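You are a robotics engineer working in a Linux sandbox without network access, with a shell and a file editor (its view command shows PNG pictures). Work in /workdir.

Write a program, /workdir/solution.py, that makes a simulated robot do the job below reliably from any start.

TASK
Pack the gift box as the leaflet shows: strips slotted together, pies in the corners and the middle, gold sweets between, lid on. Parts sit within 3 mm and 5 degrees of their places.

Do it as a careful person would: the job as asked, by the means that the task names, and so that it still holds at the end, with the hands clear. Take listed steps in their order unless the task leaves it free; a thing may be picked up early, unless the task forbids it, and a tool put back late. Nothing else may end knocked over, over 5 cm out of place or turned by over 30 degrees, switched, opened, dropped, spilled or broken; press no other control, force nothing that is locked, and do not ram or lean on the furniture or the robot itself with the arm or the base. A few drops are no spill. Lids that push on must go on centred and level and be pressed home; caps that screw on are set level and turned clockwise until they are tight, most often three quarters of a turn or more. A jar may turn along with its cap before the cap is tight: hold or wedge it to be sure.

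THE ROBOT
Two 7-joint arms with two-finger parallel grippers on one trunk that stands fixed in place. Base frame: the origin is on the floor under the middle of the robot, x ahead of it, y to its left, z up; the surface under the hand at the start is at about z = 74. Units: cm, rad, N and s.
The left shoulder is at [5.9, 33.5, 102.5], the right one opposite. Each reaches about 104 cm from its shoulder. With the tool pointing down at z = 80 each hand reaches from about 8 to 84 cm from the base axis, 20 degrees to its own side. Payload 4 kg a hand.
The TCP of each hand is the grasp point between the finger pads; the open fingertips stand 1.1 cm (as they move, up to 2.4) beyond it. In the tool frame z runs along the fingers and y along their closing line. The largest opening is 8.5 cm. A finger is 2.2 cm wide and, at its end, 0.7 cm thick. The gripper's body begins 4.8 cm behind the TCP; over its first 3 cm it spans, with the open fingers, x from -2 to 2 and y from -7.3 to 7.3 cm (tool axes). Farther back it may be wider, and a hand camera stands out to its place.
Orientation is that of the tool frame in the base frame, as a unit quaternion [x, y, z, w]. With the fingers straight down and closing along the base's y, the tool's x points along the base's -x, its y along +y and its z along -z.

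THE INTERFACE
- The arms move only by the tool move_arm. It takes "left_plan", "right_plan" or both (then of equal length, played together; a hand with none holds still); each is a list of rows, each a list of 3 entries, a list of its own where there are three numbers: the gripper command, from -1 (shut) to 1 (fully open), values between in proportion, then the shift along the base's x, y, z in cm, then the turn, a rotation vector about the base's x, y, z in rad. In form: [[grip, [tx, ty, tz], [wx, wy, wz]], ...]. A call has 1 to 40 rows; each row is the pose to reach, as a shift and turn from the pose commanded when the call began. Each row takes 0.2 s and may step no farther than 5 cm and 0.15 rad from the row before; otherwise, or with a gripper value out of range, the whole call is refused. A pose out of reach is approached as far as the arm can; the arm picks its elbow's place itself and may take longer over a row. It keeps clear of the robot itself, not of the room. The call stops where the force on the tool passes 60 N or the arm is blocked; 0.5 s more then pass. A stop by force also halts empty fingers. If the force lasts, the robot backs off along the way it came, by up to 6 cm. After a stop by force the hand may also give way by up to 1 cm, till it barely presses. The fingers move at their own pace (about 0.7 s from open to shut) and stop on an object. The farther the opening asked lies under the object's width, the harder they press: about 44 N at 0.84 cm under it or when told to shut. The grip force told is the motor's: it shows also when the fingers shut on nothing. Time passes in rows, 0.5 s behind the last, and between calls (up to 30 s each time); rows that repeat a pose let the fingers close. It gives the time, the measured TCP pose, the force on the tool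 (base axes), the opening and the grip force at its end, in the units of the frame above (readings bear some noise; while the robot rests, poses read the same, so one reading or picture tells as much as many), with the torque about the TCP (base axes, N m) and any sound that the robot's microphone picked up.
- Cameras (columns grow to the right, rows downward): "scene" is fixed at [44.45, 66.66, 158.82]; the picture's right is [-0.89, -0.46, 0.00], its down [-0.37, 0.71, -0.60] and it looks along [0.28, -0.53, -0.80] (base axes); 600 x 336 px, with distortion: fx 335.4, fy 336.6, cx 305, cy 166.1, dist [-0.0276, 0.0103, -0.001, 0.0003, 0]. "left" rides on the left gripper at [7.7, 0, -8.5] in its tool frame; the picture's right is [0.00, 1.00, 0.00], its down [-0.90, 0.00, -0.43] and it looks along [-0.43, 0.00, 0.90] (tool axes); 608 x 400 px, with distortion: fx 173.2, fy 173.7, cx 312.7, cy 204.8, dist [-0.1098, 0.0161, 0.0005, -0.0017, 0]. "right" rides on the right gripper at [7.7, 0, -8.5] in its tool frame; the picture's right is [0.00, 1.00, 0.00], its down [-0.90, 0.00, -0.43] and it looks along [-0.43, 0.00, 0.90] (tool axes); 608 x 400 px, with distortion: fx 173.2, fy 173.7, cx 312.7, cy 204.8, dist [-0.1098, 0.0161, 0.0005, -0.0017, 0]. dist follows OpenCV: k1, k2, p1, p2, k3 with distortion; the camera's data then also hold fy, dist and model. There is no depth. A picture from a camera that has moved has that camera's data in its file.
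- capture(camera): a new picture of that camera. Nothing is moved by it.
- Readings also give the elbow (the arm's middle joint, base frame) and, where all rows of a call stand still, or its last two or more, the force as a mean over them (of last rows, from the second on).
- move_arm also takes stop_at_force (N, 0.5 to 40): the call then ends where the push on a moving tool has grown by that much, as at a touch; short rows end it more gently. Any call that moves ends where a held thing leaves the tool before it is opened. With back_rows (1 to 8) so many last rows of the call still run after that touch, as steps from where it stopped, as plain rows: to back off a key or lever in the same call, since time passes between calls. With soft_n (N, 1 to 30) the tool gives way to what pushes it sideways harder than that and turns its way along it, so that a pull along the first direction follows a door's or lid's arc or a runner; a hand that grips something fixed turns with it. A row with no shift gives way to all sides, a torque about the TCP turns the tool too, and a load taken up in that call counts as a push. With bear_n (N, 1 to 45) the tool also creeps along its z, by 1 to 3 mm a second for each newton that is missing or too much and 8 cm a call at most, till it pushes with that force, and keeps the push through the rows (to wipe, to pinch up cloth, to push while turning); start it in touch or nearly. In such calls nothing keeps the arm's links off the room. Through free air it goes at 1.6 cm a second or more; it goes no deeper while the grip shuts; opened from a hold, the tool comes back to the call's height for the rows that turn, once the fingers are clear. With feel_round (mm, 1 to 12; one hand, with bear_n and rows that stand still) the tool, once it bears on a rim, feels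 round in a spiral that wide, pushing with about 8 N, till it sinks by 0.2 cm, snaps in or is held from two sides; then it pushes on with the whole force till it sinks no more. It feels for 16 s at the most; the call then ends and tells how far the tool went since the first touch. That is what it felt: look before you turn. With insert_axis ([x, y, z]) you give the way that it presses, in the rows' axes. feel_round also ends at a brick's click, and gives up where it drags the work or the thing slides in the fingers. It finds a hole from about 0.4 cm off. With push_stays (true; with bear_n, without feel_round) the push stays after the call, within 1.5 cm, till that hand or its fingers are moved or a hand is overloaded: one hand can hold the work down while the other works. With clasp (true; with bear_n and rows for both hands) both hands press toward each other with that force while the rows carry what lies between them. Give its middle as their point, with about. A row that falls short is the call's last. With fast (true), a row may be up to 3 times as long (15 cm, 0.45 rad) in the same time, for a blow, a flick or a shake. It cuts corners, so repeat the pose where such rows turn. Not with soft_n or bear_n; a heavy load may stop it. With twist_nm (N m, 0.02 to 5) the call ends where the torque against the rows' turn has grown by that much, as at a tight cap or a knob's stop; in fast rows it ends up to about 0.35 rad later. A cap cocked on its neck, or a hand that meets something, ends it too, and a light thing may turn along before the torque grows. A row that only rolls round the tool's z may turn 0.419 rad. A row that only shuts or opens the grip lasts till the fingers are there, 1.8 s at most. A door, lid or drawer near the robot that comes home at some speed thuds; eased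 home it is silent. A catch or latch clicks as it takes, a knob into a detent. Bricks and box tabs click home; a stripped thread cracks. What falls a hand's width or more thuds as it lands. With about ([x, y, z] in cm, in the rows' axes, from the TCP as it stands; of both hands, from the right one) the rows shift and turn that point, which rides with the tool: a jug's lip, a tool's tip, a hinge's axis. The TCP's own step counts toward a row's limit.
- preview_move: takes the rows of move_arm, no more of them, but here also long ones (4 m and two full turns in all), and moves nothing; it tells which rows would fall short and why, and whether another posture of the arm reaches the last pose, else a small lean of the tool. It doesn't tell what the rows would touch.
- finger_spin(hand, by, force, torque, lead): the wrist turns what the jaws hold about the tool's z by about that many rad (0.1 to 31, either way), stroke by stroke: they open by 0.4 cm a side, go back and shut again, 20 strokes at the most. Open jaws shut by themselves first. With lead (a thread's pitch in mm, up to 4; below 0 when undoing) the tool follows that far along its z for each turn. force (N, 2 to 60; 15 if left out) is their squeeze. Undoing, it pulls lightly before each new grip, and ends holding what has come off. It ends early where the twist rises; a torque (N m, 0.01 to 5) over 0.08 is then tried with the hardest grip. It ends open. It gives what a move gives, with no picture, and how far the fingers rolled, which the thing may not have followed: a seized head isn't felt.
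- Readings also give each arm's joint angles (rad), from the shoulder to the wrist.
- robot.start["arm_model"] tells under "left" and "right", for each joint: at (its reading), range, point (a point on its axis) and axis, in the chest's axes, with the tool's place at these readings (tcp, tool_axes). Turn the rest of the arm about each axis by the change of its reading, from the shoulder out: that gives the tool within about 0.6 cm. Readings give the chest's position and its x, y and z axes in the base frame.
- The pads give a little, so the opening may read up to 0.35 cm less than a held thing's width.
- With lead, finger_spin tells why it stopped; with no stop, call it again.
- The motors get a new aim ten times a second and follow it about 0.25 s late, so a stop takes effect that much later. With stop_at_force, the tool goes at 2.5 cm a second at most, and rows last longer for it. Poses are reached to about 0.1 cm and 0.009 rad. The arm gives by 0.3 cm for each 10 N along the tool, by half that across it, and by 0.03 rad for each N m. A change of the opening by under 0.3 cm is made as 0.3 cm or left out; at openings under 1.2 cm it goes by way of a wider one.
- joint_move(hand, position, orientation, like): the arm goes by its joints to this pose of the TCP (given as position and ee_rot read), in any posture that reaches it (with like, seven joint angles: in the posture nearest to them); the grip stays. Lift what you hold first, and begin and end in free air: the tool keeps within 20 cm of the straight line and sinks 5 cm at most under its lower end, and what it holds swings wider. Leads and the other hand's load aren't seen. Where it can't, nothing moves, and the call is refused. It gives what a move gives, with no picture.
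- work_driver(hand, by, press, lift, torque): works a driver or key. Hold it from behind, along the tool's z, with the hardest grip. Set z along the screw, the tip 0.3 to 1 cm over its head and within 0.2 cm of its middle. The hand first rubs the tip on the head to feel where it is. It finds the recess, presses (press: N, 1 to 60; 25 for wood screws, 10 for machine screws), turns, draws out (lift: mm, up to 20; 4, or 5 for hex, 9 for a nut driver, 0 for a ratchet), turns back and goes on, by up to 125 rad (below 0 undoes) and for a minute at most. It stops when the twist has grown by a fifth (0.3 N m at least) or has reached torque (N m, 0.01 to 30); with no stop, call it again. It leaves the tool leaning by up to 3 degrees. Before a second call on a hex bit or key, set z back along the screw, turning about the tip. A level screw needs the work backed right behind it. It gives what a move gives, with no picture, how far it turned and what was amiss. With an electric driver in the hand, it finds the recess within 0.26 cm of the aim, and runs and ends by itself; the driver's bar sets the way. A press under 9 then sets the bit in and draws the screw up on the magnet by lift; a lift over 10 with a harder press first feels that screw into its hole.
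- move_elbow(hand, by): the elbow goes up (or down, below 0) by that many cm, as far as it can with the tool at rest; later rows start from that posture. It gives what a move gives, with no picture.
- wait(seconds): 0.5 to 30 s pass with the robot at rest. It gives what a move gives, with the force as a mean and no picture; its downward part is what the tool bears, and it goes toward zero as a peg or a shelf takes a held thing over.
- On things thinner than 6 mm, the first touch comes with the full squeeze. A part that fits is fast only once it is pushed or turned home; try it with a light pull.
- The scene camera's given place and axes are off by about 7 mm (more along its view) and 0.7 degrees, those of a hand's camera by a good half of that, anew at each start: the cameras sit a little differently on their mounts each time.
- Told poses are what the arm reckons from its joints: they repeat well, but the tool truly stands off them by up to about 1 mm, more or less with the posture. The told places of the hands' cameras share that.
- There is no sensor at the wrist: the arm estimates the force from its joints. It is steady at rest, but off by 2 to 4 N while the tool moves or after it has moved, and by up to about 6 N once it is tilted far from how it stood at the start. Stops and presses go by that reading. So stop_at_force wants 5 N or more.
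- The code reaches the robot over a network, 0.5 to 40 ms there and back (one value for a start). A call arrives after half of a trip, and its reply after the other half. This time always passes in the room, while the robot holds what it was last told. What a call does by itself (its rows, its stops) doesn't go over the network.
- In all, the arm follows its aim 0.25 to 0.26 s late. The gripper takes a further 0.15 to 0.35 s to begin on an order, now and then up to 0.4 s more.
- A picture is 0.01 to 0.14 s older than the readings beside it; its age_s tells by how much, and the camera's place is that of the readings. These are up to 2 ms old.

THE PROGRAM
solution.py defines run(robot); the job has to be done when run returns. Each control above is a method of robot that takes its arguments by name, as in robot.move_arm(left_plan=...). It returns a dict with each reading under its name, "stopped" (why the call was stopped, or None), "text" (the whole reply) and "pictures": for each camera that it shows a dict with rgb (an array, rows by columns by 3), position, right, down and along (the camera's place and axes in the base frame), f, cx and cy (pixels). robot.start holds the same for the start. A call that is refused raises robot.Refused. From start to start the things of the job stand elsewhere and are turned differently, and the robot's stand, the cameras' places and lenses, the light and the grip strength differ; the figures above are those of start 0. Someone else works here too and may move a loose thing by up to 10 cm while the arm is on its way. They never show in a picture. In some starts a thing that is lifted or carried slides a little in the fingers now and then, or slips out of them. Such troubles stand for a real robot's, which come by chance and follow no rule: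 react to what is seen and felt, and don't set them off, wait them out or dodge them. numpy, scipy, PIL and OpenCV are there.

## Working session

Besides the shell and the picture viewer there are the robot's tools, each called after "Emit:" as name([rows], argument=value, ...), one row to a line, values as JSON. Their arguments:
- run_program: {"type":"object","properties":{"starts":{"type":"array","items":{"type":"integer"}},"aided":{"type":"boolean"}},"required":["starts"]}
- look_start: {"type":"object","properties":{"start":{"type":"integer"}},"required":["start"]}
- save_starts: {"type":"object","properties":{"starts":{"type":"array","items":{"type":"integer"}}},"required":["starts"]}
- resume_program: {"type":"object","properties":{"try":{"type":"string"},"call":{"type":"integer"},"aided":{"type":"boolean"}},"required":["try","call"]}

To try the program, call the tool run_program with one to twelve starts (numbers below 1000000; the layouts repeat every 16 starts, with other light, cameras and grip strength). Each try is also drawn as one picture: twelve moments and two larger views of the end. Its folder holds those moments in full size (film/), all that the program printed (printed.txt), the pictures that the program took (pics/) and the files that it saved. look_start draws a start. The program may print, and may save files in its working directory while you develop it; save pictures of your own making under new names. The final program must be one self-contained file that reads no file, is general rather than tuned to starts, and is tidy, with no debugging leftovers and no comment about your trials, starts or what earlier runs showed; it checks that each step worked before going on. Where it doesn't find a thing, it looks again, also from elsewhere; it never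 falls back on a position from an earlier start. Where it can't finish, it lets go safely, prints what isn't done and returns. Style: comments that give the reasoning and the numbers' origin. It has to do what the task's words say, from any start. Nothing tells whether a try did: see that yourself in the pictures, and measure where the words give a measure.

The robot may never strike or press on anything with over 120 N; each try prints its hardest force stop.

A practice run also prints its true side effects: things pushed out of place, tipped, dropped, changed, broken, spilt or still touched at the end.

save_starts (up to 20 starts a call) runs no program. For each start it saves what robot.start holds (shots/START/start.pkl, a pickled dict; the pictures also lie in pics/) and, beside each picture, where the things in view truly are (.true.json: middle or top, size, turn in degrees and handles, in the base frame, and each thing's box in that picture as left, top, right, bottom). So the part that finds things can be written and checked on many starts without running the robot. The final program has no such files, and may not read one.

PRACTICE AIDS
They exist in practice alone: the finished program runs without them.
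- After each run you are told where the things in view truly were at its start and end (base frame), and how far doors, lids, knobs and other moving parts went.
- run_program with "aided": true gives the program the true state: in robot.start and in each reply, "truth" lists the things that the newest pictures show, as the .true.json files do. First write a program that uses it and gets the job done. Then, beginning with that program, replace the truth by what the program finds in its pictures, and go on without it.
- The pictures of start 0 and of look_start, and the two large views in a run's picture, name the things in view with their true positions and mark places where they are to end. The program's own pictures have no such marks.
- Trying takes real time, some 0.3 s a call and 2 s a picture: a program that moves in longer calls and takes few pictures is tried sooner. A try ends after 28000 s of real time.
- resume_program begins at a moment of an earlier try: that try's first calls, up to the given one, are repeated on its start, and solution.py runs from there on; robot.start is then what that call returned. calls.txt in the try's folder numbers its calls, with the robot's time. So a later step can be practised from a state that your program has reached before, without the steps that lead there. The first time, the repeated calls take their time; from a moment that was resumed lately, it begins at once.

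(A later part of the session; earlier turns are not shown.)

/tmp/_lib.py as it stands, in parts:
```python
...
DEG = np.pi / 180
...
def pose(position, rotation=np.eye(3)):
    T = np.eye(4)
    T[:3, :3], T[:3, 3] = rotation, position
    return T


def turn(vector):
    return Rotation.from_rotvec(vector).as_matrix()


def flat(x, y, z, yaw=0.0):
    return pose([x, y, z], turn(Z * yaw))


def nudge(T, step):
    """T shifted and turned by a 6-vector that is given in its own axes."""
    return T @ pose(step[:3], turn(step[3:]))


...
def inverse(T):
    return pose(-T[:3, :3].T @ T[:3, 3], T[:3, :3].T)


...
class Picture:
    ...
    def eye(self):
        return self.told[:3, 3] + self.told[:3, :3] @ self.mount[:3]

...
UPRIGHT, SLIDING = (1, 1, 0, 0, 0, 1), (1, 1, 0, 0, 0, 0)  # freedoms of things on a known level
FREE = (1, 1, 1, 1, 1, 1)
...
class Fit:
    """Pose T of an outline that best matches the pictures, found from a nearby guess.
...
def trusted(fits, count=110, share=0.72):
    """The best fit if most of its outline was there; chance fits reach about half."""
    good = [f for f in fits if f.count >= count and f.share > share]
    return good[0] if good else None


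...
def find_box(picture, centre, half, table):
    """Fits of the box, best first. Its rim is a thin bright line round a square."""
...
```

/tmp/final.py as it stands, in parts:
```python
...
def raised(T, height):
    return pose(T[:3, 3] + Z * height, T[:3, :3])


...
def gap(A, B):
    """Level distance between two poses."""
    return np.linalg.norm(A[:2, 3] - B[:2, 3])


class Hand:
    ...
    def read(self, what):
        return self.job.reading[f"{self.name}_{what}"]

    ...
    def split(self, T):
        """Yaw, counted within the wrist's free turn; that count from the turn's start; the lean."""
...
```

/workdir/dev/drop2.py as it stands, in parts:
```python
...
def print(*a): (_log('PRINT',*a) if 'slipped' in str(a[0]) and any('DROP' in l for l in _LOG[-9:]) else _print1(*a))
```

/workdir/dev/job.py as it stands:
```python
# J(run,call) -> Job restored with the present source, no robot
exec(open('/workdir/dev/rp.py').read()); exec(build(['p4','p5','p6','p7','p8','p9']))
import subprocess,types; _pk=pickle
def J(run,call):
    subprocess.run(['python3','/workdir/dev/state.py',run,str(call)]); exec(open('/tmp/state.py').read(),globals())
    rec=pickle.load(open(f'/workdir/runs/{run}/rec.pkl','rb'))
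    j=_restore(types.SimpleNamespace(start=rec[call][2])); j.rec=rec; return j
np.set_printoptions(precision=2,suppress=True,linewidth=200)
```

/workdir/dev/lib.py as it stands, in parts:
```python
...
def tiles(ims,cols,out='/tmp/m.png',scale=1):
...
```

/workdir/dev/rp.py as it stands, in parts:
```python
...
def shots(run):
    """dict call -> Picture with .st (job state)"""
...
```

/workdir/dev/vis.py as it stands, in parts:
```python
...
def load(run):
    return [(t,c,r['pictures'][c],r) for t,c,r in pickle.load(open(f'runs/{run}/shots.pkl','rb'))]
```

```bash
cd /workdir && sed -n 495,545p runs/039_start91/log.txt | grep -v "FIT watch" | cut -c1-170; grep "mount" runs/039_start91/log.txt | cut -c1-220; grep -h "FIT watch_box" runs/039*/log.txt runs/030*/log.txt | awk '{print $4,$5,$10}' | awk '{s=substr($2,2)+0; if (s>0.6) printf "%s %s %s; ", $1,$2,$3}'
```

```text
  FIT treat_in sweet n57 s0.95 [54.74,-5.48,74.4] step [0.05,-0.18,0.,0.,0.,0.,0.07] TRUE-est [-0.04,0.28,0.1] tilt 0 
  FIT treat_in sweet n60 s1.00 [65.2,-1.7,74.4] step [-0.1,-0.13,0.,0.,0.,0.,0.08] TRUE-est [0.1,0.1,0.1] tilt 0 
  FIT treat_in sweet n53 s0.88 [58.12,1.73,74.4] step [0.02,-0.15,0.,0.,0.,0.,-0.1] TRUE-est [0.08,0.27,0.1] tilt 0 
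>> post_watch #368
   #369 t499 r 3 [0.,0.,3.] -> [59.49,0.6,87.92] w0.00/0.08 g1.8 F [-0.7,-0.2,-1.9] j7 -1.53 e [28, -3, 122] 
   #370 t502 r 12 [-6.55,-31.05,5.2] -> [52.87,-30.48,93.13] w0.00/0.00 g27.9 F [-0.6,0.9,0.4] j7 0.38 e [26, -20, 137] 
   #371 t505 l 11 [20.26,-28.14,-13.] -> [60.3,0.54,84.91] w8.50/8.52 g0.1 F [1.8,0.3,-0.3] j7 1.03 e [37, 18, 127] 
   #372 capture left
   #373 capture right
PRINT the box: the box is not to be seen
>> post_watch #373
   #374 t507 l 3 [0.,0.,3.] -> [60.31,0.54,87.98] w8.50/8.52 g0.0 F [0.7,0.3,-0.9] j7 1.03 e [36, 19, 128] 
   #375 t510 l 11 [-20.27,28.16,9.98] -> [39.99,28.71,97.91] w8.50/8.52 g0.1 F [1.,-1.1,-0.7] j7 2.56 e [14, 37, 144] 
   #376 t510 r 1 [0.14,0.15,-0.01] -> [53.09,-30.25,93.1] w0.00/0.00 g27.9 F [-1.1,-0.2,-0.3] j7 0.38 e [26, -20, 137] 
   #377 t513 l 11 [20.36,-28.01,-13.] -> [60.35,0.68,84.84] w8.50/8.52 g0.1 F [0.8,0.4,-1.9] j7 1.02 e [37, 18, 127] 
   #378 capture left
   #379 capture right
>> close_box #379
>> pick_lid #379
   #380 t515 l 1 [0.,0.,0.52] -> [60.33,0.73,85.4] w6.50/6.53 g0.0 F [2.1,0.7,-0.3] j7 1.02 e [37, 18, 127] 
   #381 t518 l 15 [22.12,25.49,0.] -> [82.46,26.23,85.41] w6.50/6.53 g0.0 F [2.,-1.3,-0.2] j7 0.05 e [45, 29, 119] 
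   #382 t519 l 2 [0.,-0.01,-3.01] -> [82.43,26.16,82.37] w6.50/6.53 g0.1 F [1.9,-1.6,0.2] j7 0.05 e [45, 29, 118] 
   #383 capture left
  FIT pick_lid lid n213 s1.00 [82.54,26.14,74.9] step [-0.15,-0.01,0.,0.,0.,0.03,0.06] TRUE-est [-0.04,-0.04,0.1] tilt 0 
   #384 t520 l 2 [-0.13,-0.02,-1.99] -> [82.38,26.14,80.36] w6.50/6.53 g0.0 F [1.5,0.,0.8] j7 0.04 e [45, 29, 118] 
   #385 t522 l 7 [-0.,-0.,-2.49] -> [82.38,26.21,77.9] w6.50/6.53 g0.1 F [1.7,-0.4,0.3] j7 0.04 e [46, 29, 116] 
   #386 t523 l 1 [0.,0.,0.] -> [82.35,26.18,77.9] w0.00/2.96 g37.4 F [1.4,-1.2,-0.4] j7 0.04 e [46, 29, 116] 
>> place_lid #386
   #387 t525 l 5 [0.,0.,6.1] -> [82.37,26.22,84.07] w0.00/2.96 g37.9 F [2.6,-0.6,-1.6] j7 0.04 e [45, 29, 119] 
   #388 t526 l 6 [-14.24,0.,0.] -> [68.11,26.16,84.03] w0.00/2.96 g38.1 F [2.6,-1.5,-1.] j7 0.07 e [35, 28, 132] 
   #389 t529 l 12 [-8.,-29.29,2.48] -> [60.15,-3.17,86.48] w0.00/2.96 g38.0 F [1.8,0.4,-1.3] j7 0.87 e [37, 22, 129] 
   #390 capture right
   #391 capture left
  INHAND gift box lid [-0.37,-0.03,2.35] tilt 0 turn -161.0
  FIT place_lid lid n175 s1.00 [60.2,-3.25,83.53] step [-0.08,0.09,0.04,-0.17,-0.17,0.01,-0.] TRUE-est [0.,-0.05,0.07] tilt 0 
   #392 t531 l 3 [-0.07,-0.1,-3.84] -> [60.05,-3.17,82.59] w0.00/2.96 g38.2 F [2.3,-0.1,1.8] j7 0.87 e [38, 22, 127] 
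   #393 capture left
  INHAND gift box lid [-0.38,-0.03,2.36] tilt 0 turn -161.0
  FIT calibrate wooden n1258 s0.88 [59.92,-3.32,78.1] step [0.25,0.06,0.,0.,0.,0.86,0.01] TRUE-est [-0.02,0.12,0.1] tilt 0 mount [-0.27,0.,0.62,-0.16,0.84,-0.71]
  FIT calibrate wooden n1248 s0.87 [59.92,-3.34,78.1] step [-0.,-0.01,0.,0.,0.,0.06,0.01] TRUE-est [-0.02,0.14,0.1] tilt 0 mount [-0.25,0.06,0.63,-0.02,0.81,-0.8]
  FIT calibrate wooden n1276 s0.90 [59.91,-3.22,78.1] step [0.02,0.11,0.,0.,0.,-0.9,0.02] TRUE-est [-0.01,0.02,0.1] tilt 0 mount [-0.28,0.17,-0.52,0.21,0.29,0.09]
  FIT calibrate wooden n1276 s0.90 [59.91,-3.22,78.1] step [-0.,-0.,0.,0.,0.,-0.,0.02] TRUE-est [-0.01,0.02,0.1] tilt 0 mount [-0.28,0.17,-0.52,0.21,0.29,0.09]
n296 s1.00 [0.04,0.05,0.03]; n98 s0.96 [0.03,0.05,0.03]; n292 s0.99 [0.14,0.11,0.05]; n80 s0.81 [0.08,0.04,0.05]; n296 s1.00 [-0.14,0.11,-0.]; n100 s0.95 [-0.15,0.09,-0.]; n296 s1.00 [-0.25,0.14,-0.11]; n104 s0.78 [-0.34,0.13,-0.11]; n290 s0.99 [0.13,0.01,0.04]; n103 s1.00 [0.09,0.01,0.04]; n296 s1.00 [0.01,-0.06,0.08]; n100 s1.00 [-0.01,-0.08,0.08]; n289 s0.99 [0.12,0.1,0.13]; n102 s0.97 [0.11,0.05,0.13]; n253 s1.00 [-0.04,0.03,0.04]; n102 s1.00 [-0.06,0.01,0.04]; n296 s1.00 [0.06,-0.04,-0.]; n95 s0.95 [0.05,-0.07,-0.]; n203 s0.69 [0.75,0.13,0.1]; n217 s0.73 [0.73,0.14,0.1]; n119 s0.89 [0.66,0.09,0.1]; n296 s1.00 [0.13,-0.03,0.06]; n88 s0.87 [0.12,-0.04,0.06]; n292 s1.00 [0.04,-0.01,0.02]; n100 s0.96 [0.02,-0.02,0.02]; n292 s1.00 [0.02,0.04,0.04]; n83 s0.80 [-0.02,0.03,0.04]; n292 s0.99 [0.22,0.01,0.01]; n100 s0.96 [0.17,-0.05,0.01]; n209 s0.71 [0.08,0.08,0.04]; n220 s0.74 [0.24,0.16,0.04]; n112 s0.83 [0.23,0.12,0.04]; n296 s1.00 [0.18,-0.01,-0.02]; n104 s1.00 [0.14,-0.04,-0.02]; n294 s1.00 [0.18,0.04,0.04]; n91 s0.88 [0.15,0.03,0.04]; n276 s0.93 [0.38,0.03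,0.11]; n101 s0.98 [0.32,-0.01,0.11]; n293 s0.99 [0.11,0.02,0.05]; n100 s0.96 [0.08,-0.,0.05]; n272 s0.92 [0.01,0.06,-0.01]; n92 s0.89 [-0.01,-0.,-0.01]; n275 s0.93 [0.13,0.08,0.01]; n92 s0.92 [0.11,0.04,0.01]; n296 s1.00 [0.04,0.04,0.05]; n74 s0.73 [0.03,-0.02,0.05]; n295 s1.00 [0.03,0.08,0.07]; n86 s0.85 [-0.03,0.05,0.07]; 
```

```bash
cd /workdir && for r in runs/03[0-9]*/log.txt; do echo -n "$(echo $r | sed 's/.*start//;s/\/.*//'): "; grep "mount" $r | awk 'NR%2==0{printf "%s ", $5}'; echo -n '; '; done; cat > /tmp/a.py <<'EOF'
exec(open('/workdir/dev/job.py').read())
run='039_start91'
S=shots(run); log=open(f'runs/{run}/log.txt').read().split('\n')
a,b=[int(l.split('#')[1]) for l in log if l.startswith('>> calibrate')]
ims=[]
for k in [k for k in sorted(S) if a<k<=b]+[373]:
    p=S[k]; p.mount=S[373].mount; T=S[min(q for q in S if q>b)].st['box']
    f=Fit(box_outline,T,[p],(.01,.01,0,0,0,.01) if k<300 else UPRIGHT,.5)
    print(k,f.count,f.shares)
    im=cv2.resize(p.rgb.astype(np.uint8),None,fx=2,fy=2,interpolation=cv2.INTER_CUBIC)
    for uv,g,r in zip(f.seen[0][2],f.good,f.seen[0][4]): cv2.circle(im,tuple((uv*2+.5).astype(int).tolist()),1,(0,255,0) if g else (255,0,0) if r else (0,0,255),-1)
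    c=(f.seen[0][2].min(0)+f.seen[0][2].max(0)).astype(int); c=np.clip(c,260,[1216-260,800-260])
    ims.append(im[c[1]-260:c[1]+260,c[0]-260:c[0]+260])
tiles(ims,3)
EOF
python3 /tmp/a.py
```

```text
41: s0.97 s0.98 ; 44: s1.00 s0.98 ; 46: s1.00 s0.99 ; 47: s0.93 s0.95 ; 48: s0.99 s0.99 ; 49: s1.00 s0.99 ; 51: s0.97 s0.98 ; 54: s0.87 s0.90 ; 55: s0.91 s0.93 ; 59: s1.00 s0.99 ; 61: s0.99 s0.98 ; 64: s1.00 s0.99 ; 25: ; 25: ; 25: ; 25: ; 25: ; 65: s1.00 s1.00 ; 66: s0.98 s0.96 ; 67: s0.99 s0.98 ; 68: s1.00 s0.99 ; 69: s1.00 s0.97 ; 70: s1.00 s1.00 ; 71: s0.95 s0.88 ; 72: s0.96 s0.96 ; 65: ; 73: s0.98 s0.97 ; 74: s0.99 s0.99 ; 75: s0.98 s0.96 ; 76: s0.98 s0.97 ; 77: s0.97 s0.99 ; 78: s1.00 s1.00 ; 79: s1.00 s0.98 ; 80: s1.00 s1.00 ; 81: s1.00 s1.00 ; 82: s0.99 s0.99 ; 83: s0.98 s0.96 ; 84: s0.98 s0.99 ; 85: s1.00 s1.00 ; 86: s1.00 s1.00 ; 87: ; 88: s0.98 s0.98 ; 89: s1.00 s0.98 ; 90: s0.99 s0.98 ; 91: s0.87 s0.90 ; 92: s0.97 s0.98 ; 23 296 [1. 1. 1. 1. 1. 1. 1. 1.]
25 207 [1. 1. 1. 1. 1. 1. 0. 0.]
27 296 [1. 1. 1. 1. 1. 1. 1. 1.]
29 220 [1.   1.   0.47 0.29 1.   1.   0.97 0.86]
31 296 [1. 1. 1. 1. 1. 1. 1. 1.]
373 168 [0.   0.22 1.   0.72 0.   0.72 1.   1.  ]
```

View /tmp/m.png

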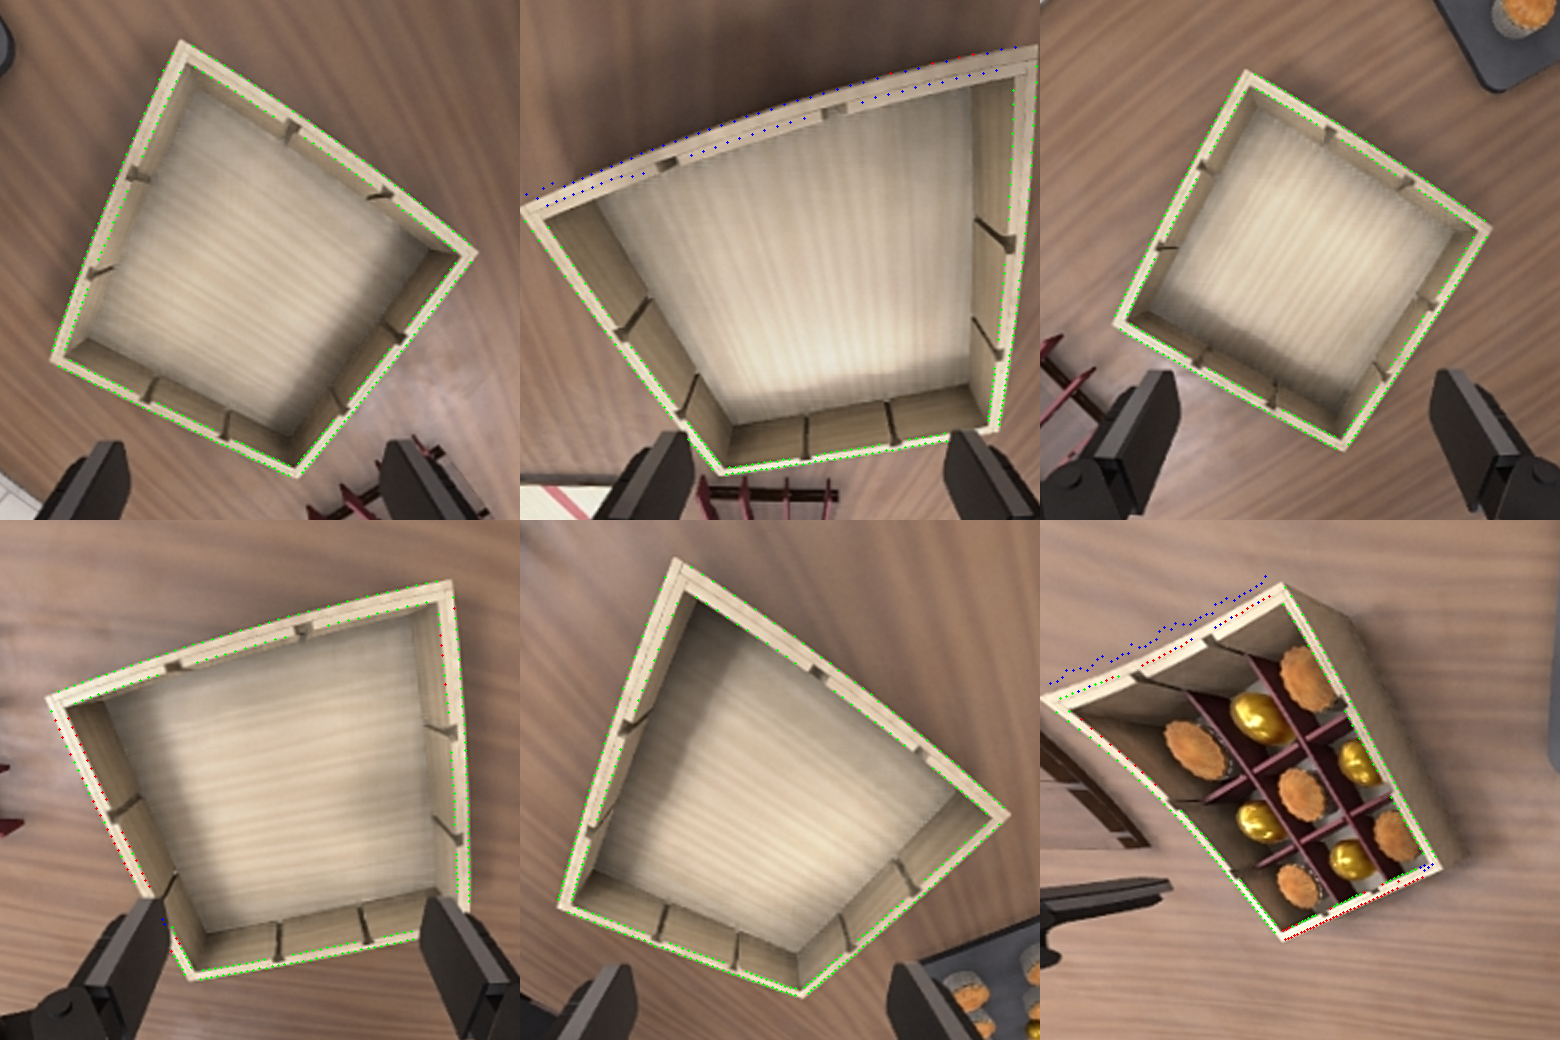

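```bash
cd /workdir && cat > dev/cal.py <<'EOF'
exec(open('/workdir/dev/job.py').read())
def calsets(run):
    S=shots(run); log=open(f'runs/{run}/log.txt').read().split('\n')
    m=[int(l.split('#')[1]) for l in log if l.startswith('>> calibrate') or l.startswith('>> pick_strip')][:3]
    for a,b in zip(m,m[1:]):
        P=[S[k] for k in sorted(S) if a<k<=b][-5:]; nxt=S[min(q for q in S if q>b)]
        mount=[S[k] for k in sorted(S) if S[k].camera==P[0].camera][-1].mount.copy()
        yield S,P,nxt.st['box'],mount
EOF
cat > /tmp/a.py <<'EOF'
exec(open('/workdir/dev/cal.py').read())
for run in ('039_start91','030_start54','030_start55','030_start47','036_start71','039_start85'):
    rec=pickle.load(open(f'runs/{run}/rec.pkl','rb'))
    for S,P,T,m0 in calsets(run):
        print(run,P[0].camera,'age',rec[P[0].i][2]['pictures'][P[0].camera].get('age_s'),'rim %.2f'%T[2,3])
        for fr in (UPRIGHT,(1,1,1,0,0,1),(1,1,1,1,1,1)):
            m=m0.copy()
            for p in P: p.mount=m
            f=Fit(box_outline,T,P,fr,.8,mount=m)
            print('   s%.2f'%f.share,'rms %.2f'%np.sqrt(np.mean(np.minimum(f.residual**2,4))),f.step*[1,1,1,57,57,57,1],m*[1,1,1,57,57,57])
EOF
python3 /tmp/a.py
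```

```text
039_start91 right age 0.114 rim 78.10
   s0.88 rms 0.59 [ 0.    0.01  0.    0.    0.   -0.05  0.01] [-0.27  0.03  0.62 -0.1   0.83 -0.74]
   s0.93 rms 0.40 [ 0.01  0.04  0.27  0.    0.   -0.5   0.01] [-0.29  0.16  0.39 -0.1   0.74 -0.23]
   s0.93 rms 0.38 [ 0.02  0.05  0.26 -0.18  0.27 -0.4   0.01] [-0.28  0.17  0.38 -0.07  0.75 -0.31]
039_start91 left age 0.108 rim 78.10
   s0.90 rms 0.42 [ 0.    0.    0.    0.    0.   -0.    0.02] [-0.28  0.17 -0.52  0.21  0.29  0.09]
   s0.90 rms 0.42 [-0.   -0.   -0.01  0.    0.    0.    0.02] [-0.28  0.16 -0.51  0.2   0.29  0.09]
   s0.92 rms 0.40 [ 0.    0.01  0.02 -0.2  -0.06 -0.06  0.02] [-0.29  0.19 -0.53  0.26  0.28  0.15]
030_start54 right age 0.053 rim 78.15
   s0.87 rms 0.48 [-0.    0.    0.    0.    0.    0.    0.23] [ 0.42  0.29 -0.26 -0.3   0.46 -0.16]
   s0.87 rms 0.48 [-0.    0.    0.04  0.    0.   -0.03  0.22] [ 0.43  0.33 -0.29 -0.25  0.45 -0.14]
   s0.87 rms 0.48 [ 0.   -0.    0.03  0.08  0.05 -0.04  0.23] [ 0.44  0.32 -0.29 -0.28  0.42 -0.14]
030_start54 left age 0.046 rim 78.15
   s0.90 rms 0.51 [ 0.   -0.    0.    0.    0.   -0.    0.09] [ 0.09  0.21  0.24 -0.1   0.36 -0.15]
   s0.90 rms 0.50 [ 0.   -0.   -0.05  0.    0.    0.01  0.09] [ 0.08  0.16  0.28 -0.15  0.37 -0.16]
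   s0.90 rms 0.50 [ 0.   -0.01 -0.06  0.1  -0.02 -0.01  0.09] [ 0.09  0.15  0.28 -0.17  0.36 -0.14]
030_start55 right age 0.135 rim 78.21
   s0.91 rms 0.53 [0.   0.   0.   0.   0.   0.   0.13] [ 0.06  0.31 -0.45 -0.12  0.31  0.09]
   s0.91 rms 0.53 [ 0.   -0.   -0.02  0.    0.    0.01  0.13] [ 0.06  0.29 -0.43 -0.15  0.31  0.08]
   s0.91 rms 0.53 [-0.    0.   -0.02 -0.01 -0.03  0.01  0.13] [ 0.06  0.3  -0.43 -0.14  0.31  0.08]
030_start55 left age 0.109 rim 78.21
   s0.93 rms 0.45 [-0.   -0.    0.    0.    0.    0.    0.09] [-0.03 -0.13  0.03  0.41  0.38 -0.56]
   s0.93 rms 0.45 [-0.    0.    0.01  0.    0.   -0.    0.09] [-0.03 -0.12  0.02  0.42  0.38 -0.56]
   s0.93 rms 0.45 [ 0.   -0.01  0.    0.13  0.03 -0.04  0.09] [-0.04 -0.14  0.03  0.39  0.39 -0.5 ]
030_start47 right age 0.042 rim 78.16
   s0.93 rms 0.38 [-0.   -0.    0.    0.    0.    0.    0.22] [ 0.16 -0.08  0.23 -0.14  0.18 -0.03]
   s0.93 rms 0.38 [ 0.   -0.   -0.03  0.    0.    0.03  0.22] [ 0.16 -0.1   0.25 -0.17  0.19 -0.06]
   s0.93 rms 0.38 [ 0.01 -0.   -0.04 -0.08  0.19  0.04  0.21] [ 0.17 -0.12  0.26 -0.21  0.19 -0.07]
030_start47 left age 0.034 rim 78.16
   s0.95 rms 0.38 [-0.   -0.    0.    0.    0.   -0.    0.12] [-0.22  0.71 -0.3  -0.21  0.01 -0.17]
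   s0.95 rms 0.37 [ 0.    0.    0.05  0.    0.   -0.04  0.12] [-0.21  0.76 -0.34 -0.14 -0.   -0.13]
   s0.95 rms 0.37 [ 0.   -0.    0.05  0.02 -0.   -0.04  0.12] [-0.21  0.76 -0.34 -0.14 -0.   -0.13]
036_start71 right age 0.032 rim 78.15
   s0.95 rms 0.32 [ 0.   -0.    0.    0.    0.   -0.    0.09] [ 0.41  0.24  0.14 -0.33  0.51  0.19]
   s0.95 rms 0.30 [-0.    0.01  0.11  0.    0.   -0.11  0.08] [ 0.42  0.34  0.06 -0.22  0.45  0.31]
   s0.95 rms 0.31 [ 0.01  0.    0.09  0.05  0.14 -0.09  0.09] [ 0.44  0.32  0.07 -0.26  0.44  0.27]
036_start71 left age 0.021 rim 78.15
   s0.88 rms 0.38 [-0.    0.    0.    0.    0.   -0.    0.23] [-0.04  0.05 -0.31  0.13  0.64  0.16]
   s0.88 rms 0.35 [-0.   -0.01  0.09  0.    0.    0.13  0.22] [-0.04  0.12 -0.38  0.21  0.67  0.03]
   s0.88 rms 0.35 [-0.01 -0.01  0.1   0.03 -0.13  0.15  0.22] [-0.03  0.15 -0.39  0.26  0.65 -0.  ]
039_start85 right age 0.017 rim 78.16
   s1.00 rms 0.16 [-0.    0.    0.    0.    0.   -0.    0.07] [-0.28 -0.25  0.93  0.02 -0.24  0.2 ]
   s1.00 rms 0.15 [-0.    0.    0.06  0.    0.   -0.03  0.07] [-0.27 -0.19  0.88  0.09 -0.26  0.23]
   s1.00 rms 0.15 [ 0.    0.    0.05  0.    0.1  -0.04  0.07] [-0.27 -0.21  0.89  0.06 -0.26  0.24]
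039_start85 left age 0.033 rim 78.16
   s1.00 rms 0.19 [-0.   -0.    0.    0.    0.   -0.    0.11] [-0.45  0.36  0.    0.08  0.19  0.21]
   s1.00 rms 0.19 [-0.    0.    0.02  0.    0.   -0.01  0.11] [-0.45  0.38 -0.01  0.1   0.19  0.22]
   s1.00 rms 0.19 [ 0.   -0.    0.02  0.02  0.04 -0.02  0.11] [-0.45  0.37 -0.01  0.09  0.2   0.24]
```

```bash
cd /workdir && cat > /tmp/a.py <<'EOF'
exec(open('/workdir/dev/cal.py').read())
for run in ('039_start91','030_start54','030_start55','039_start85'):
    rec=pickle.load(open(f'runs/{run}/rec.pkl','rb'))
    for S,P,T,m0 in calsets(run):
        c=P[0].camera
        print(run,c,'age',rec[P[0].i][2]['pictures'][c].get('age_s'))
        for p in P:
            p.mount=m0; f=Fit(box_outline,T,[p],FREE,.8)
            tp=lambda o: pose(o[c+'_position'],Rotation.from_quat(o[c+'_ee_rot']).as_matrix())
            D=inverse(tp(rec[p.i-1][2]))@tp(rec[p.i][2])
            E=inverse(p.st['tool'])@T@inverse(f.T)@p.st['tool']   # tool's pose error
            rows=rec[p.i-1][1][c+'_plan']; R=p.st['tool'][:3,:3]
            last=np.r_[R.T@(np.array(rows[-1][1])-rows[-2][1]),57*R.T@Rotation.from_matrix(turn(rows[-1][2])@turn(rows[-2][2]).T).as_rotvec()]
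            print('  s%.2f'%f.share,'dt %.2f'%(rec[p.i][2]['time']-rec[p.i-1][2]['time']),'moved %.2f %.2f'%(np.linalg.norm(D[:3,3]),57*Rotation.from_matrix(D[:3,:3]).magnitude()),'err',np.r_[E[:3,3],57*Rotation.from_matrix(E[:3,:3]).as_rotvec()],'last',np.round(last,1))
        if run!='039_start91': break
EOF
python3 /tmp/a.py
```

```text
039_start91 right age 0.114Traceback (most recent call last):
  File "/tmp/a.py", line 10, in <module>
    D=inverse(tp(rec[p.i-1][2]))@tp(rec[p.i][2])
                                 ~~^^^^^^^^^^^^^
  File "/tmp/a.py", line 9, in <lambda>
    tp=lambda o: pose(o[c+'_position'],Rotation.from_quat(o[c+'_ee_rot']).as_matrix())
                      ~^^^^^^^^^^^^^^^
KeyError: 'right_position'
```

```bash
cd /workdir && sed -i "s/D=inverse(tp(rec\[p.i-1\]\[2\]))@tp(rec\[p.i\]\[2\])/D=inverse(inverse(P[0].st['tool'])@P[0].told)@inverse(p.st['tool'])@p.told/; s/'dt %.2f'%(rec\[p.i\]\[2\]\['time'\]-rec\[p.i-1\]\[2\]\['time'\]),//" /tmp/a.py && python3 /tmp/a.py; python3 -c "
import pickle
r=pickle.load(open('runs/039_start91/rec.pkl','rb')); print({k:v for k,v in r[25][2].items() if k not in('pictures','truth')}); print(r[24][2]['text'][-600:], list(r[24][2]['pictures']))"
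```

```text
039_start91 right age 0.114
  s1.00 moved 0.00 0.00 err [ 0.02 -0.07  0.02 -0.24 -0.02  0.02] last [-0.6  0.  -1.  -0.  -0.   1. ]
  s1.00 moved 0.08 0.15 err [ 0.13 -0.1  -0.07 -0.23 -0.18  0.15] last [ 0.2  0.1  0.2 -0.  -0.8 -2.2]
  s1.00 moved 0.02 0.12 err [-0.03  0.09  0.02  0.37 -0.11  0.11] last [-0.1 -0.  -0.2 -0.4  1.  -1.9]
  s0.99 moved 0.02 0.19 err [ 0.03  0.17  0.04  0.26 -0.07  0.06] last [ 0.1  0.1  0.2  0.5 -0.5 -2.2]
  s1.00 moved 0.01 0.14 err [-0.04 -0.04 -0.03 -0.15  0.28  0.  ] last [ 0.  -0.  -0.1 -0.  -0.7 -2.2]
039_start91 left age 0.108
  s1.00 moved 0.00 0.00 err [0.06 0.01 0.17 0.08 0.12 0.01] last [-1.1 -0.9  0.3  0.   0.   1.1]
  s1.00 moved 0.04 0.10 err [-0.    0.01 -0.01  0.12 -0.16  0.04] last [ 0.2  0.1  0.2 -0.  -0.7 -2.2]
  s1.00 moved 0.03 0.24 err [ 0.01  0.06  0.01  0.17 -0.09 -0.06] last [-0.1  0.  -0.2 -0.4  1.  -1.8]
  s0.98 moved 0.02 0.15 err [ 0.03  0.02  0.01  0.12 -0.2  -0.09] last [ 0.1  0.1  0.2  0.5 -0.5 -2.2]
  s1.00 moved 0.05 0.24 err [ 0.07  0.03 -0.03  0.06 -0.32  0.01] last [-0.1 -0.1 -0.  -0.  -0.7 -2.2]
030_start54 right age 0.053
  s0.88 moved 0.00 0.00 err [-0.05  0.04  0.01  0.11  0.14 -0.04] last [-0.6 -0.  -1.  -0.   0.   1. ]
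  s0.90 moved 0.05 0.12 err [-0.01 -0.02  0.02 -0.04  0.16  0.04] last [ 0.2  0.1  0.2 -0.  -0.7 -2.2]
  s0.90 moved 0.04 0.09 err [-0.08  0.04  0.    0.15  0.25  0.01] last [-0.1  0.  -0.2 -0.4  1.  -1.8]
  s0.84 moved 0.02 0.14 err [-0.02  0.03 -0.03  0.11  0.11  0.05] last [ 0.1  0.1  0.2  0.5 -0.5 -2.2]
  s0.85 moved 0.06 0.13 err [-0.03 -0.02 -0.01 -0.06  0.13  0.04] last [ 0.  -0.  -0.1 -0.  -0.7 -2.2]
030_start55 right age 0.135
  s0.93 moved 0.00 0.00 err [-0.01  0.04  0.01  0.12  0.09  0.12] last [-0.5 -0.1 -1.   0.   0.   1. ]
  s0.98 moved 0.05 0.13 err [-0.03  0.02 -0.02  0.15  0.14 -0.04] last [ 0.2  0.1  0.2 -0.  -0.7 -2.2]
  s0.95 moved 0.07 0.17 err [-0.04  0.04  0.02  0.18  0.03  0.  ] last [-0.1 -0.  -0.2 -0.4  1.  -1.8]
  s0.92 moved 0.05 0.04 err [ 0.05  0.05 -0.03  0.19 -0.05  0.02] last [ 0.1  0.1  0.2  0.5 -0.5 -2.2]
  s0.84 moved 0.07 0.13 err [-0.    0.09  0.07  0.3  -0.23 -0.1 ] last [ 0.1 -0.  -0.1 -0.  -0.7 -2.2]
039_start85 right age 0.017
  s1.00 moved 0.00 0.00 err [-0.02  0.01 -0.03  0.02  0.01 -0.01] last [-0.6  0.  -1.   0.  -0.   1. ]
  s1.00 moved 0.04 0.06 err [0.   0.   0.   0.   0.07 0.02] last [ 0.2  0.1  0.2 -0.  -0.7 -2.2]
  s1.00 moved 0.03 0.13 err [-0.03  0.02  0.01  0.09  0.12  0.02] last [-0.1  0.  -0.2 -0.4  1.  -1.8]
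  s1.00 moved 0.03 0.19 err [-0.06  0.02 -0.01  0.09  0.24  0.01] last [ 0.1  0.1  0.2  0.5 -0.5 -2.2]
  s1.00 moved 0.04 0.25 err [ 0.   -0.02  0.01 -0.07  0.03  0.01] last [ 0.1 -0.  -0.1 -0.  -0.7 -2.2]
{'stopped': None, 'text': 'taken', 'taken': ''}
sp_force: 0.0
left_joint angles: [-0.276, 0.188, -0.48, 1.902, 0.101, 1.068, 2.606]
left_elbow: [13.11, 35.69, 143.91]
right_position: [59.72, -3.51, 84.93]
right_ee_rot: [0.725, -0.676, -0.097, -0.09]
right_wrist_force: [-0.5, -0.4, -0.1]
right_wrist_torque: [-0.22, -0.11, 0.04]
right_grip_width: 8.52
right_grasp_force: 0.1
right_joint angles: [0.62, 0.867, 0.487, 1.279, -0.712, 1.105, -1.457]
right_elbow: [32.62, -14.69, 129.48]
right joints allow a turn about the tool's z of: [1.745, -5.585]
chest position: [0.01, -0.0, 102.49]
chest axes: [[1.0, 0.0, 0.0], [0.0, 1.0, 0.0], [0.0, 0.0, 1.0]] []
```

```bash
cd /workdir && cat > /tmp/a.py <<'EOF'
exec(open('/workdir/dev/cal.py').read())
rng=np.random.default_rng(int(sys.argv[1])); SIG=np.array([.26,.26,.45,.005,.005,.005])*1.5
FR=(1,1,1,.2,.2,1)
from collections import Counter
C=Counter()
runs=[r[5:] for r in sorted(glob.glob('runs/03[0689]_start*'))][int(sys.argv[1])::2]
for run in runs:
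    try: sets=list(calsets(run))
    except Exception as e: continue
    if not sets: continue
    S=sets[0][0]; mounts={P[0].camera:m for _,P,_,m in sets}
    log=open(f'runs/{run}/log.txt').read().split('\n')
    a=[int(l.split('#')[1]) for l in log if l.startswith('>> fetch_box')][0]; b=[int(l.split('#')[1]) for l in log if l.startswith('>> calibrate')][0]
    early=[S[k] for k in S if a<k<=b]
    for p in S.values():
        if p.camera!='scene': p.true=nudge(p.told,mounts[p.camera]); p.mount=np.zeros(6)
    def single(p,T,tag):
        G=T@flat(*rng.normal(0,.5,2),0,rng.normal(0,.02))
        ok=lambda fs:(lambda f:bool(trusted([f],70)) and gap(p.true@inverse(p.told)@f.T,T)<.5)(max(fs,key=lambda f:f.share))
        A=[Fit(box_outline,G,[p],FR,1.3)]; C[tag,'n']+=1; C[tag,'old']+=not ok(A)
        if A[0].share<.95:
            B=A+[Fit(box_outline,raised(G,z),[p],FR,1.3) for z in(-1,1)]; C[tag,'z']+=not ok(B)
            D=[Fit(box_outline,f.T,[p],FR,.8) for f in find_box(p,G[:3,3],15,74)[:1]]; C[tag,'find']+=not ok(A+D); C[tag,'both']+=not ok(B+D)
            if not ok(B+D): print(run,p.i,[round(f.share,2) for f in B+D])
    for p in early:
        tb=[t for t in p.truth if 'wooden' in t['name']]
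        if not tb: continue
        T=flat(*tb[0]['centre'][:2],78.2,tb[0]['yaw']*DEG)
        for _ in range(5):
            p.told=p.true@inverse(nudge(np.eye(4),rng.normal(0,SIG))); single(p,T,'early')
    for _,P,T,m0 in sets:
        for _ in range(2):
            e=rng.normal(0,SIG); m=np.zeros(6)
            for p in P: p.told=p.true@inverse(nudge(np.eye(4),e)); p.mount=m; single(p,T,'cal')
            G=T@flat(*rng.normal(0,.4,2),0,rng.normal(0,.01))
            for reach in(1.5,.5): f=Fit(box_outline,G if reach>1 else f.T,P,reach=reach,mount=m)
            C['joint n']+=1
            if np.linalg.norm((m-e)[:3])>.1: C['joint bad']+=1; print('joint',run,'%.2f'%f.share,e*[1,1,1,57,57,57],m*[1,1,1,57,57,57])
print(C)
EOF
export OMP_NUM_THREADS=1 OPENBLAS_NUM_THREADS=1; (timeout 560 python3 /tmp/a.py 0 > /tmp/o0 2>&1 &  timeout 560 python3 /tmp/a.py 1 > /tmp/o1 2>&1; wait); cat /tmp/o0 /tmp/o1
```

```text
030_start61 43 [np.float64(0.57), np.float64(0.36), np.float64(0.57), np.float64(0.56)]
036_start71 22 [np.float64(0.52), np.float64(0.33), np.float64(0.53), np.float64(0.6)]
038_start77 22 [np.float64(0.55), np.float64(0.53), np.float64(0.35), np.float64(0.66)]
039_start83 11 [np.float64(0.56), np.float64(0.41), np.float64(0.69), np.float64(0.73)]
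039_start83 18 [np.float64(0.56), np.float64(0.63), np.float64(0.64), np.float64(0.27)]
Counter({('cal', 'n'): 380, ('early', 'n'): 230, 'joint n': 76, ('cal', 'old'): 31, ('early', 'old'): 26, ('early', 'z'): 18, ('cal', 'z'): 14, ('early', 'find'): 9, ('early', 'both'): 4, ('cal', 'find'): 2, ('cal', 'both'): 1})
030_start54 18 [np.float64(0.51), np.float64(0.44), np.float64(0.53), np.float64(0.6)]
030_start59 23 [np.float64(0.61), np.float64(0.61), np.float64(0.61)]
030_start59 29 [np.float64(0.63), np.float64(0.42), np.float64(0.57), np.float64(0.61)]
030_start64 49 [np.float64(0.54), np.float64(0.55), np.float64(0.52), np.float64(0.51)]
039_start84 43 [np.float64(0.63), np.float64(0.38), np.float64(0.63), np.float64(0.54)]
039_start90 11 [np.float64(0.58), np.float64(0.39), np.float64(0.59), np.float64(0.59)]
039_start92 18 [np.float64(0.53), np.float64(0.51), np.float64(0.38), np.float64(0.66)]
Counter({('cal', 'n'): 400, ('early', 'n'): 225, 'joint n': 80, ('cal', 'old'): 45, ('early', 'old'): 25, ('cal', 'z'): 20, ('early', 'z'): 15, ('cal', 'find'): 11, ('early', 'find'): 8, ('cal', 'both'): 4, ('early', 'both'): 3})
```

```bash
cd /workdir && python3 - <<'EOF'
s=open('/tmp/a.py').read()
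a=s.index("            B=A+[Fit"); b=s.index("    for p in early")
s=s[:a]+'''            V={'wide':[Fit(box_outline,G,[p],FR,2.6)],
               'six':[Fit(box_outline,G@pose(1.3*s*e),[p],FR,1.3) for e in np.eye(3) for s in(1,-1)],
               'diag':[Fit(box_outline,G@pose([x,y,0]),[p],FR,1.3) for x in(1,-1) for y in(1,-1)],
               'diag2':[Fit(box_outline,G@pose([x,y,0]),[p],FR,2) for x in(1,-1) for y in(1,-1)]}
            V['all']=sum(V.values(),[])
            for k,v in V.items(): C[tag,k]+=not ok(A+v)
'''+s[b:]
s=s[:s.index("            G=T@flat(*rng.normal(0,.4")]+"print(sorted(C.items()))\n"
open('/tmp/a.py','w').write(s)
EOF
export OMP_NUM_THREADS=1 OPENBLAS_NUM_THREADS=1; (timeout 560 python3 /tmp/a.py 0 > /tmp/o0 2>&1 &  timeout 560 python3 /tmp/a.py 1 > /tmp/o1 2>&1; wait); cat /tmp/o0 /tmp/o1
```

```text
[(('cal', 'all'), 0), (('cal', 'diag'), 2), (('cal', 'diag2'), 0), (('cal', 'n'), 380), (('cal', 'old'), 43), (('cal', 'six'), 0), (('cal', 'wide'), 2), (('early', 'all'), 0), (('early', 'diag'), 3), (('early', 'diag2'), 0), (('early', 'n'), 230), (('early', 'old'), 34), (('early', 'six'), 4), (('early', 'wide'), 1)]
[(('cal', 'all'), 0), (('cal', 'diag'), 1), (('cal', 'diag2'), 0), (('cal', 'n'), 400), (('cal', 'old'), 35), (('cal', 'six'), 0), (('cal', 'wide'), 0), (('early', 'all'), 1), (('early', 'diag'), 5), (('early', 'diag2'), 2), (('early', 'n'), 225), (('early', 'old'), 33), (('early', 'six'), 4), (('early', 'wide'), 2)]
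```

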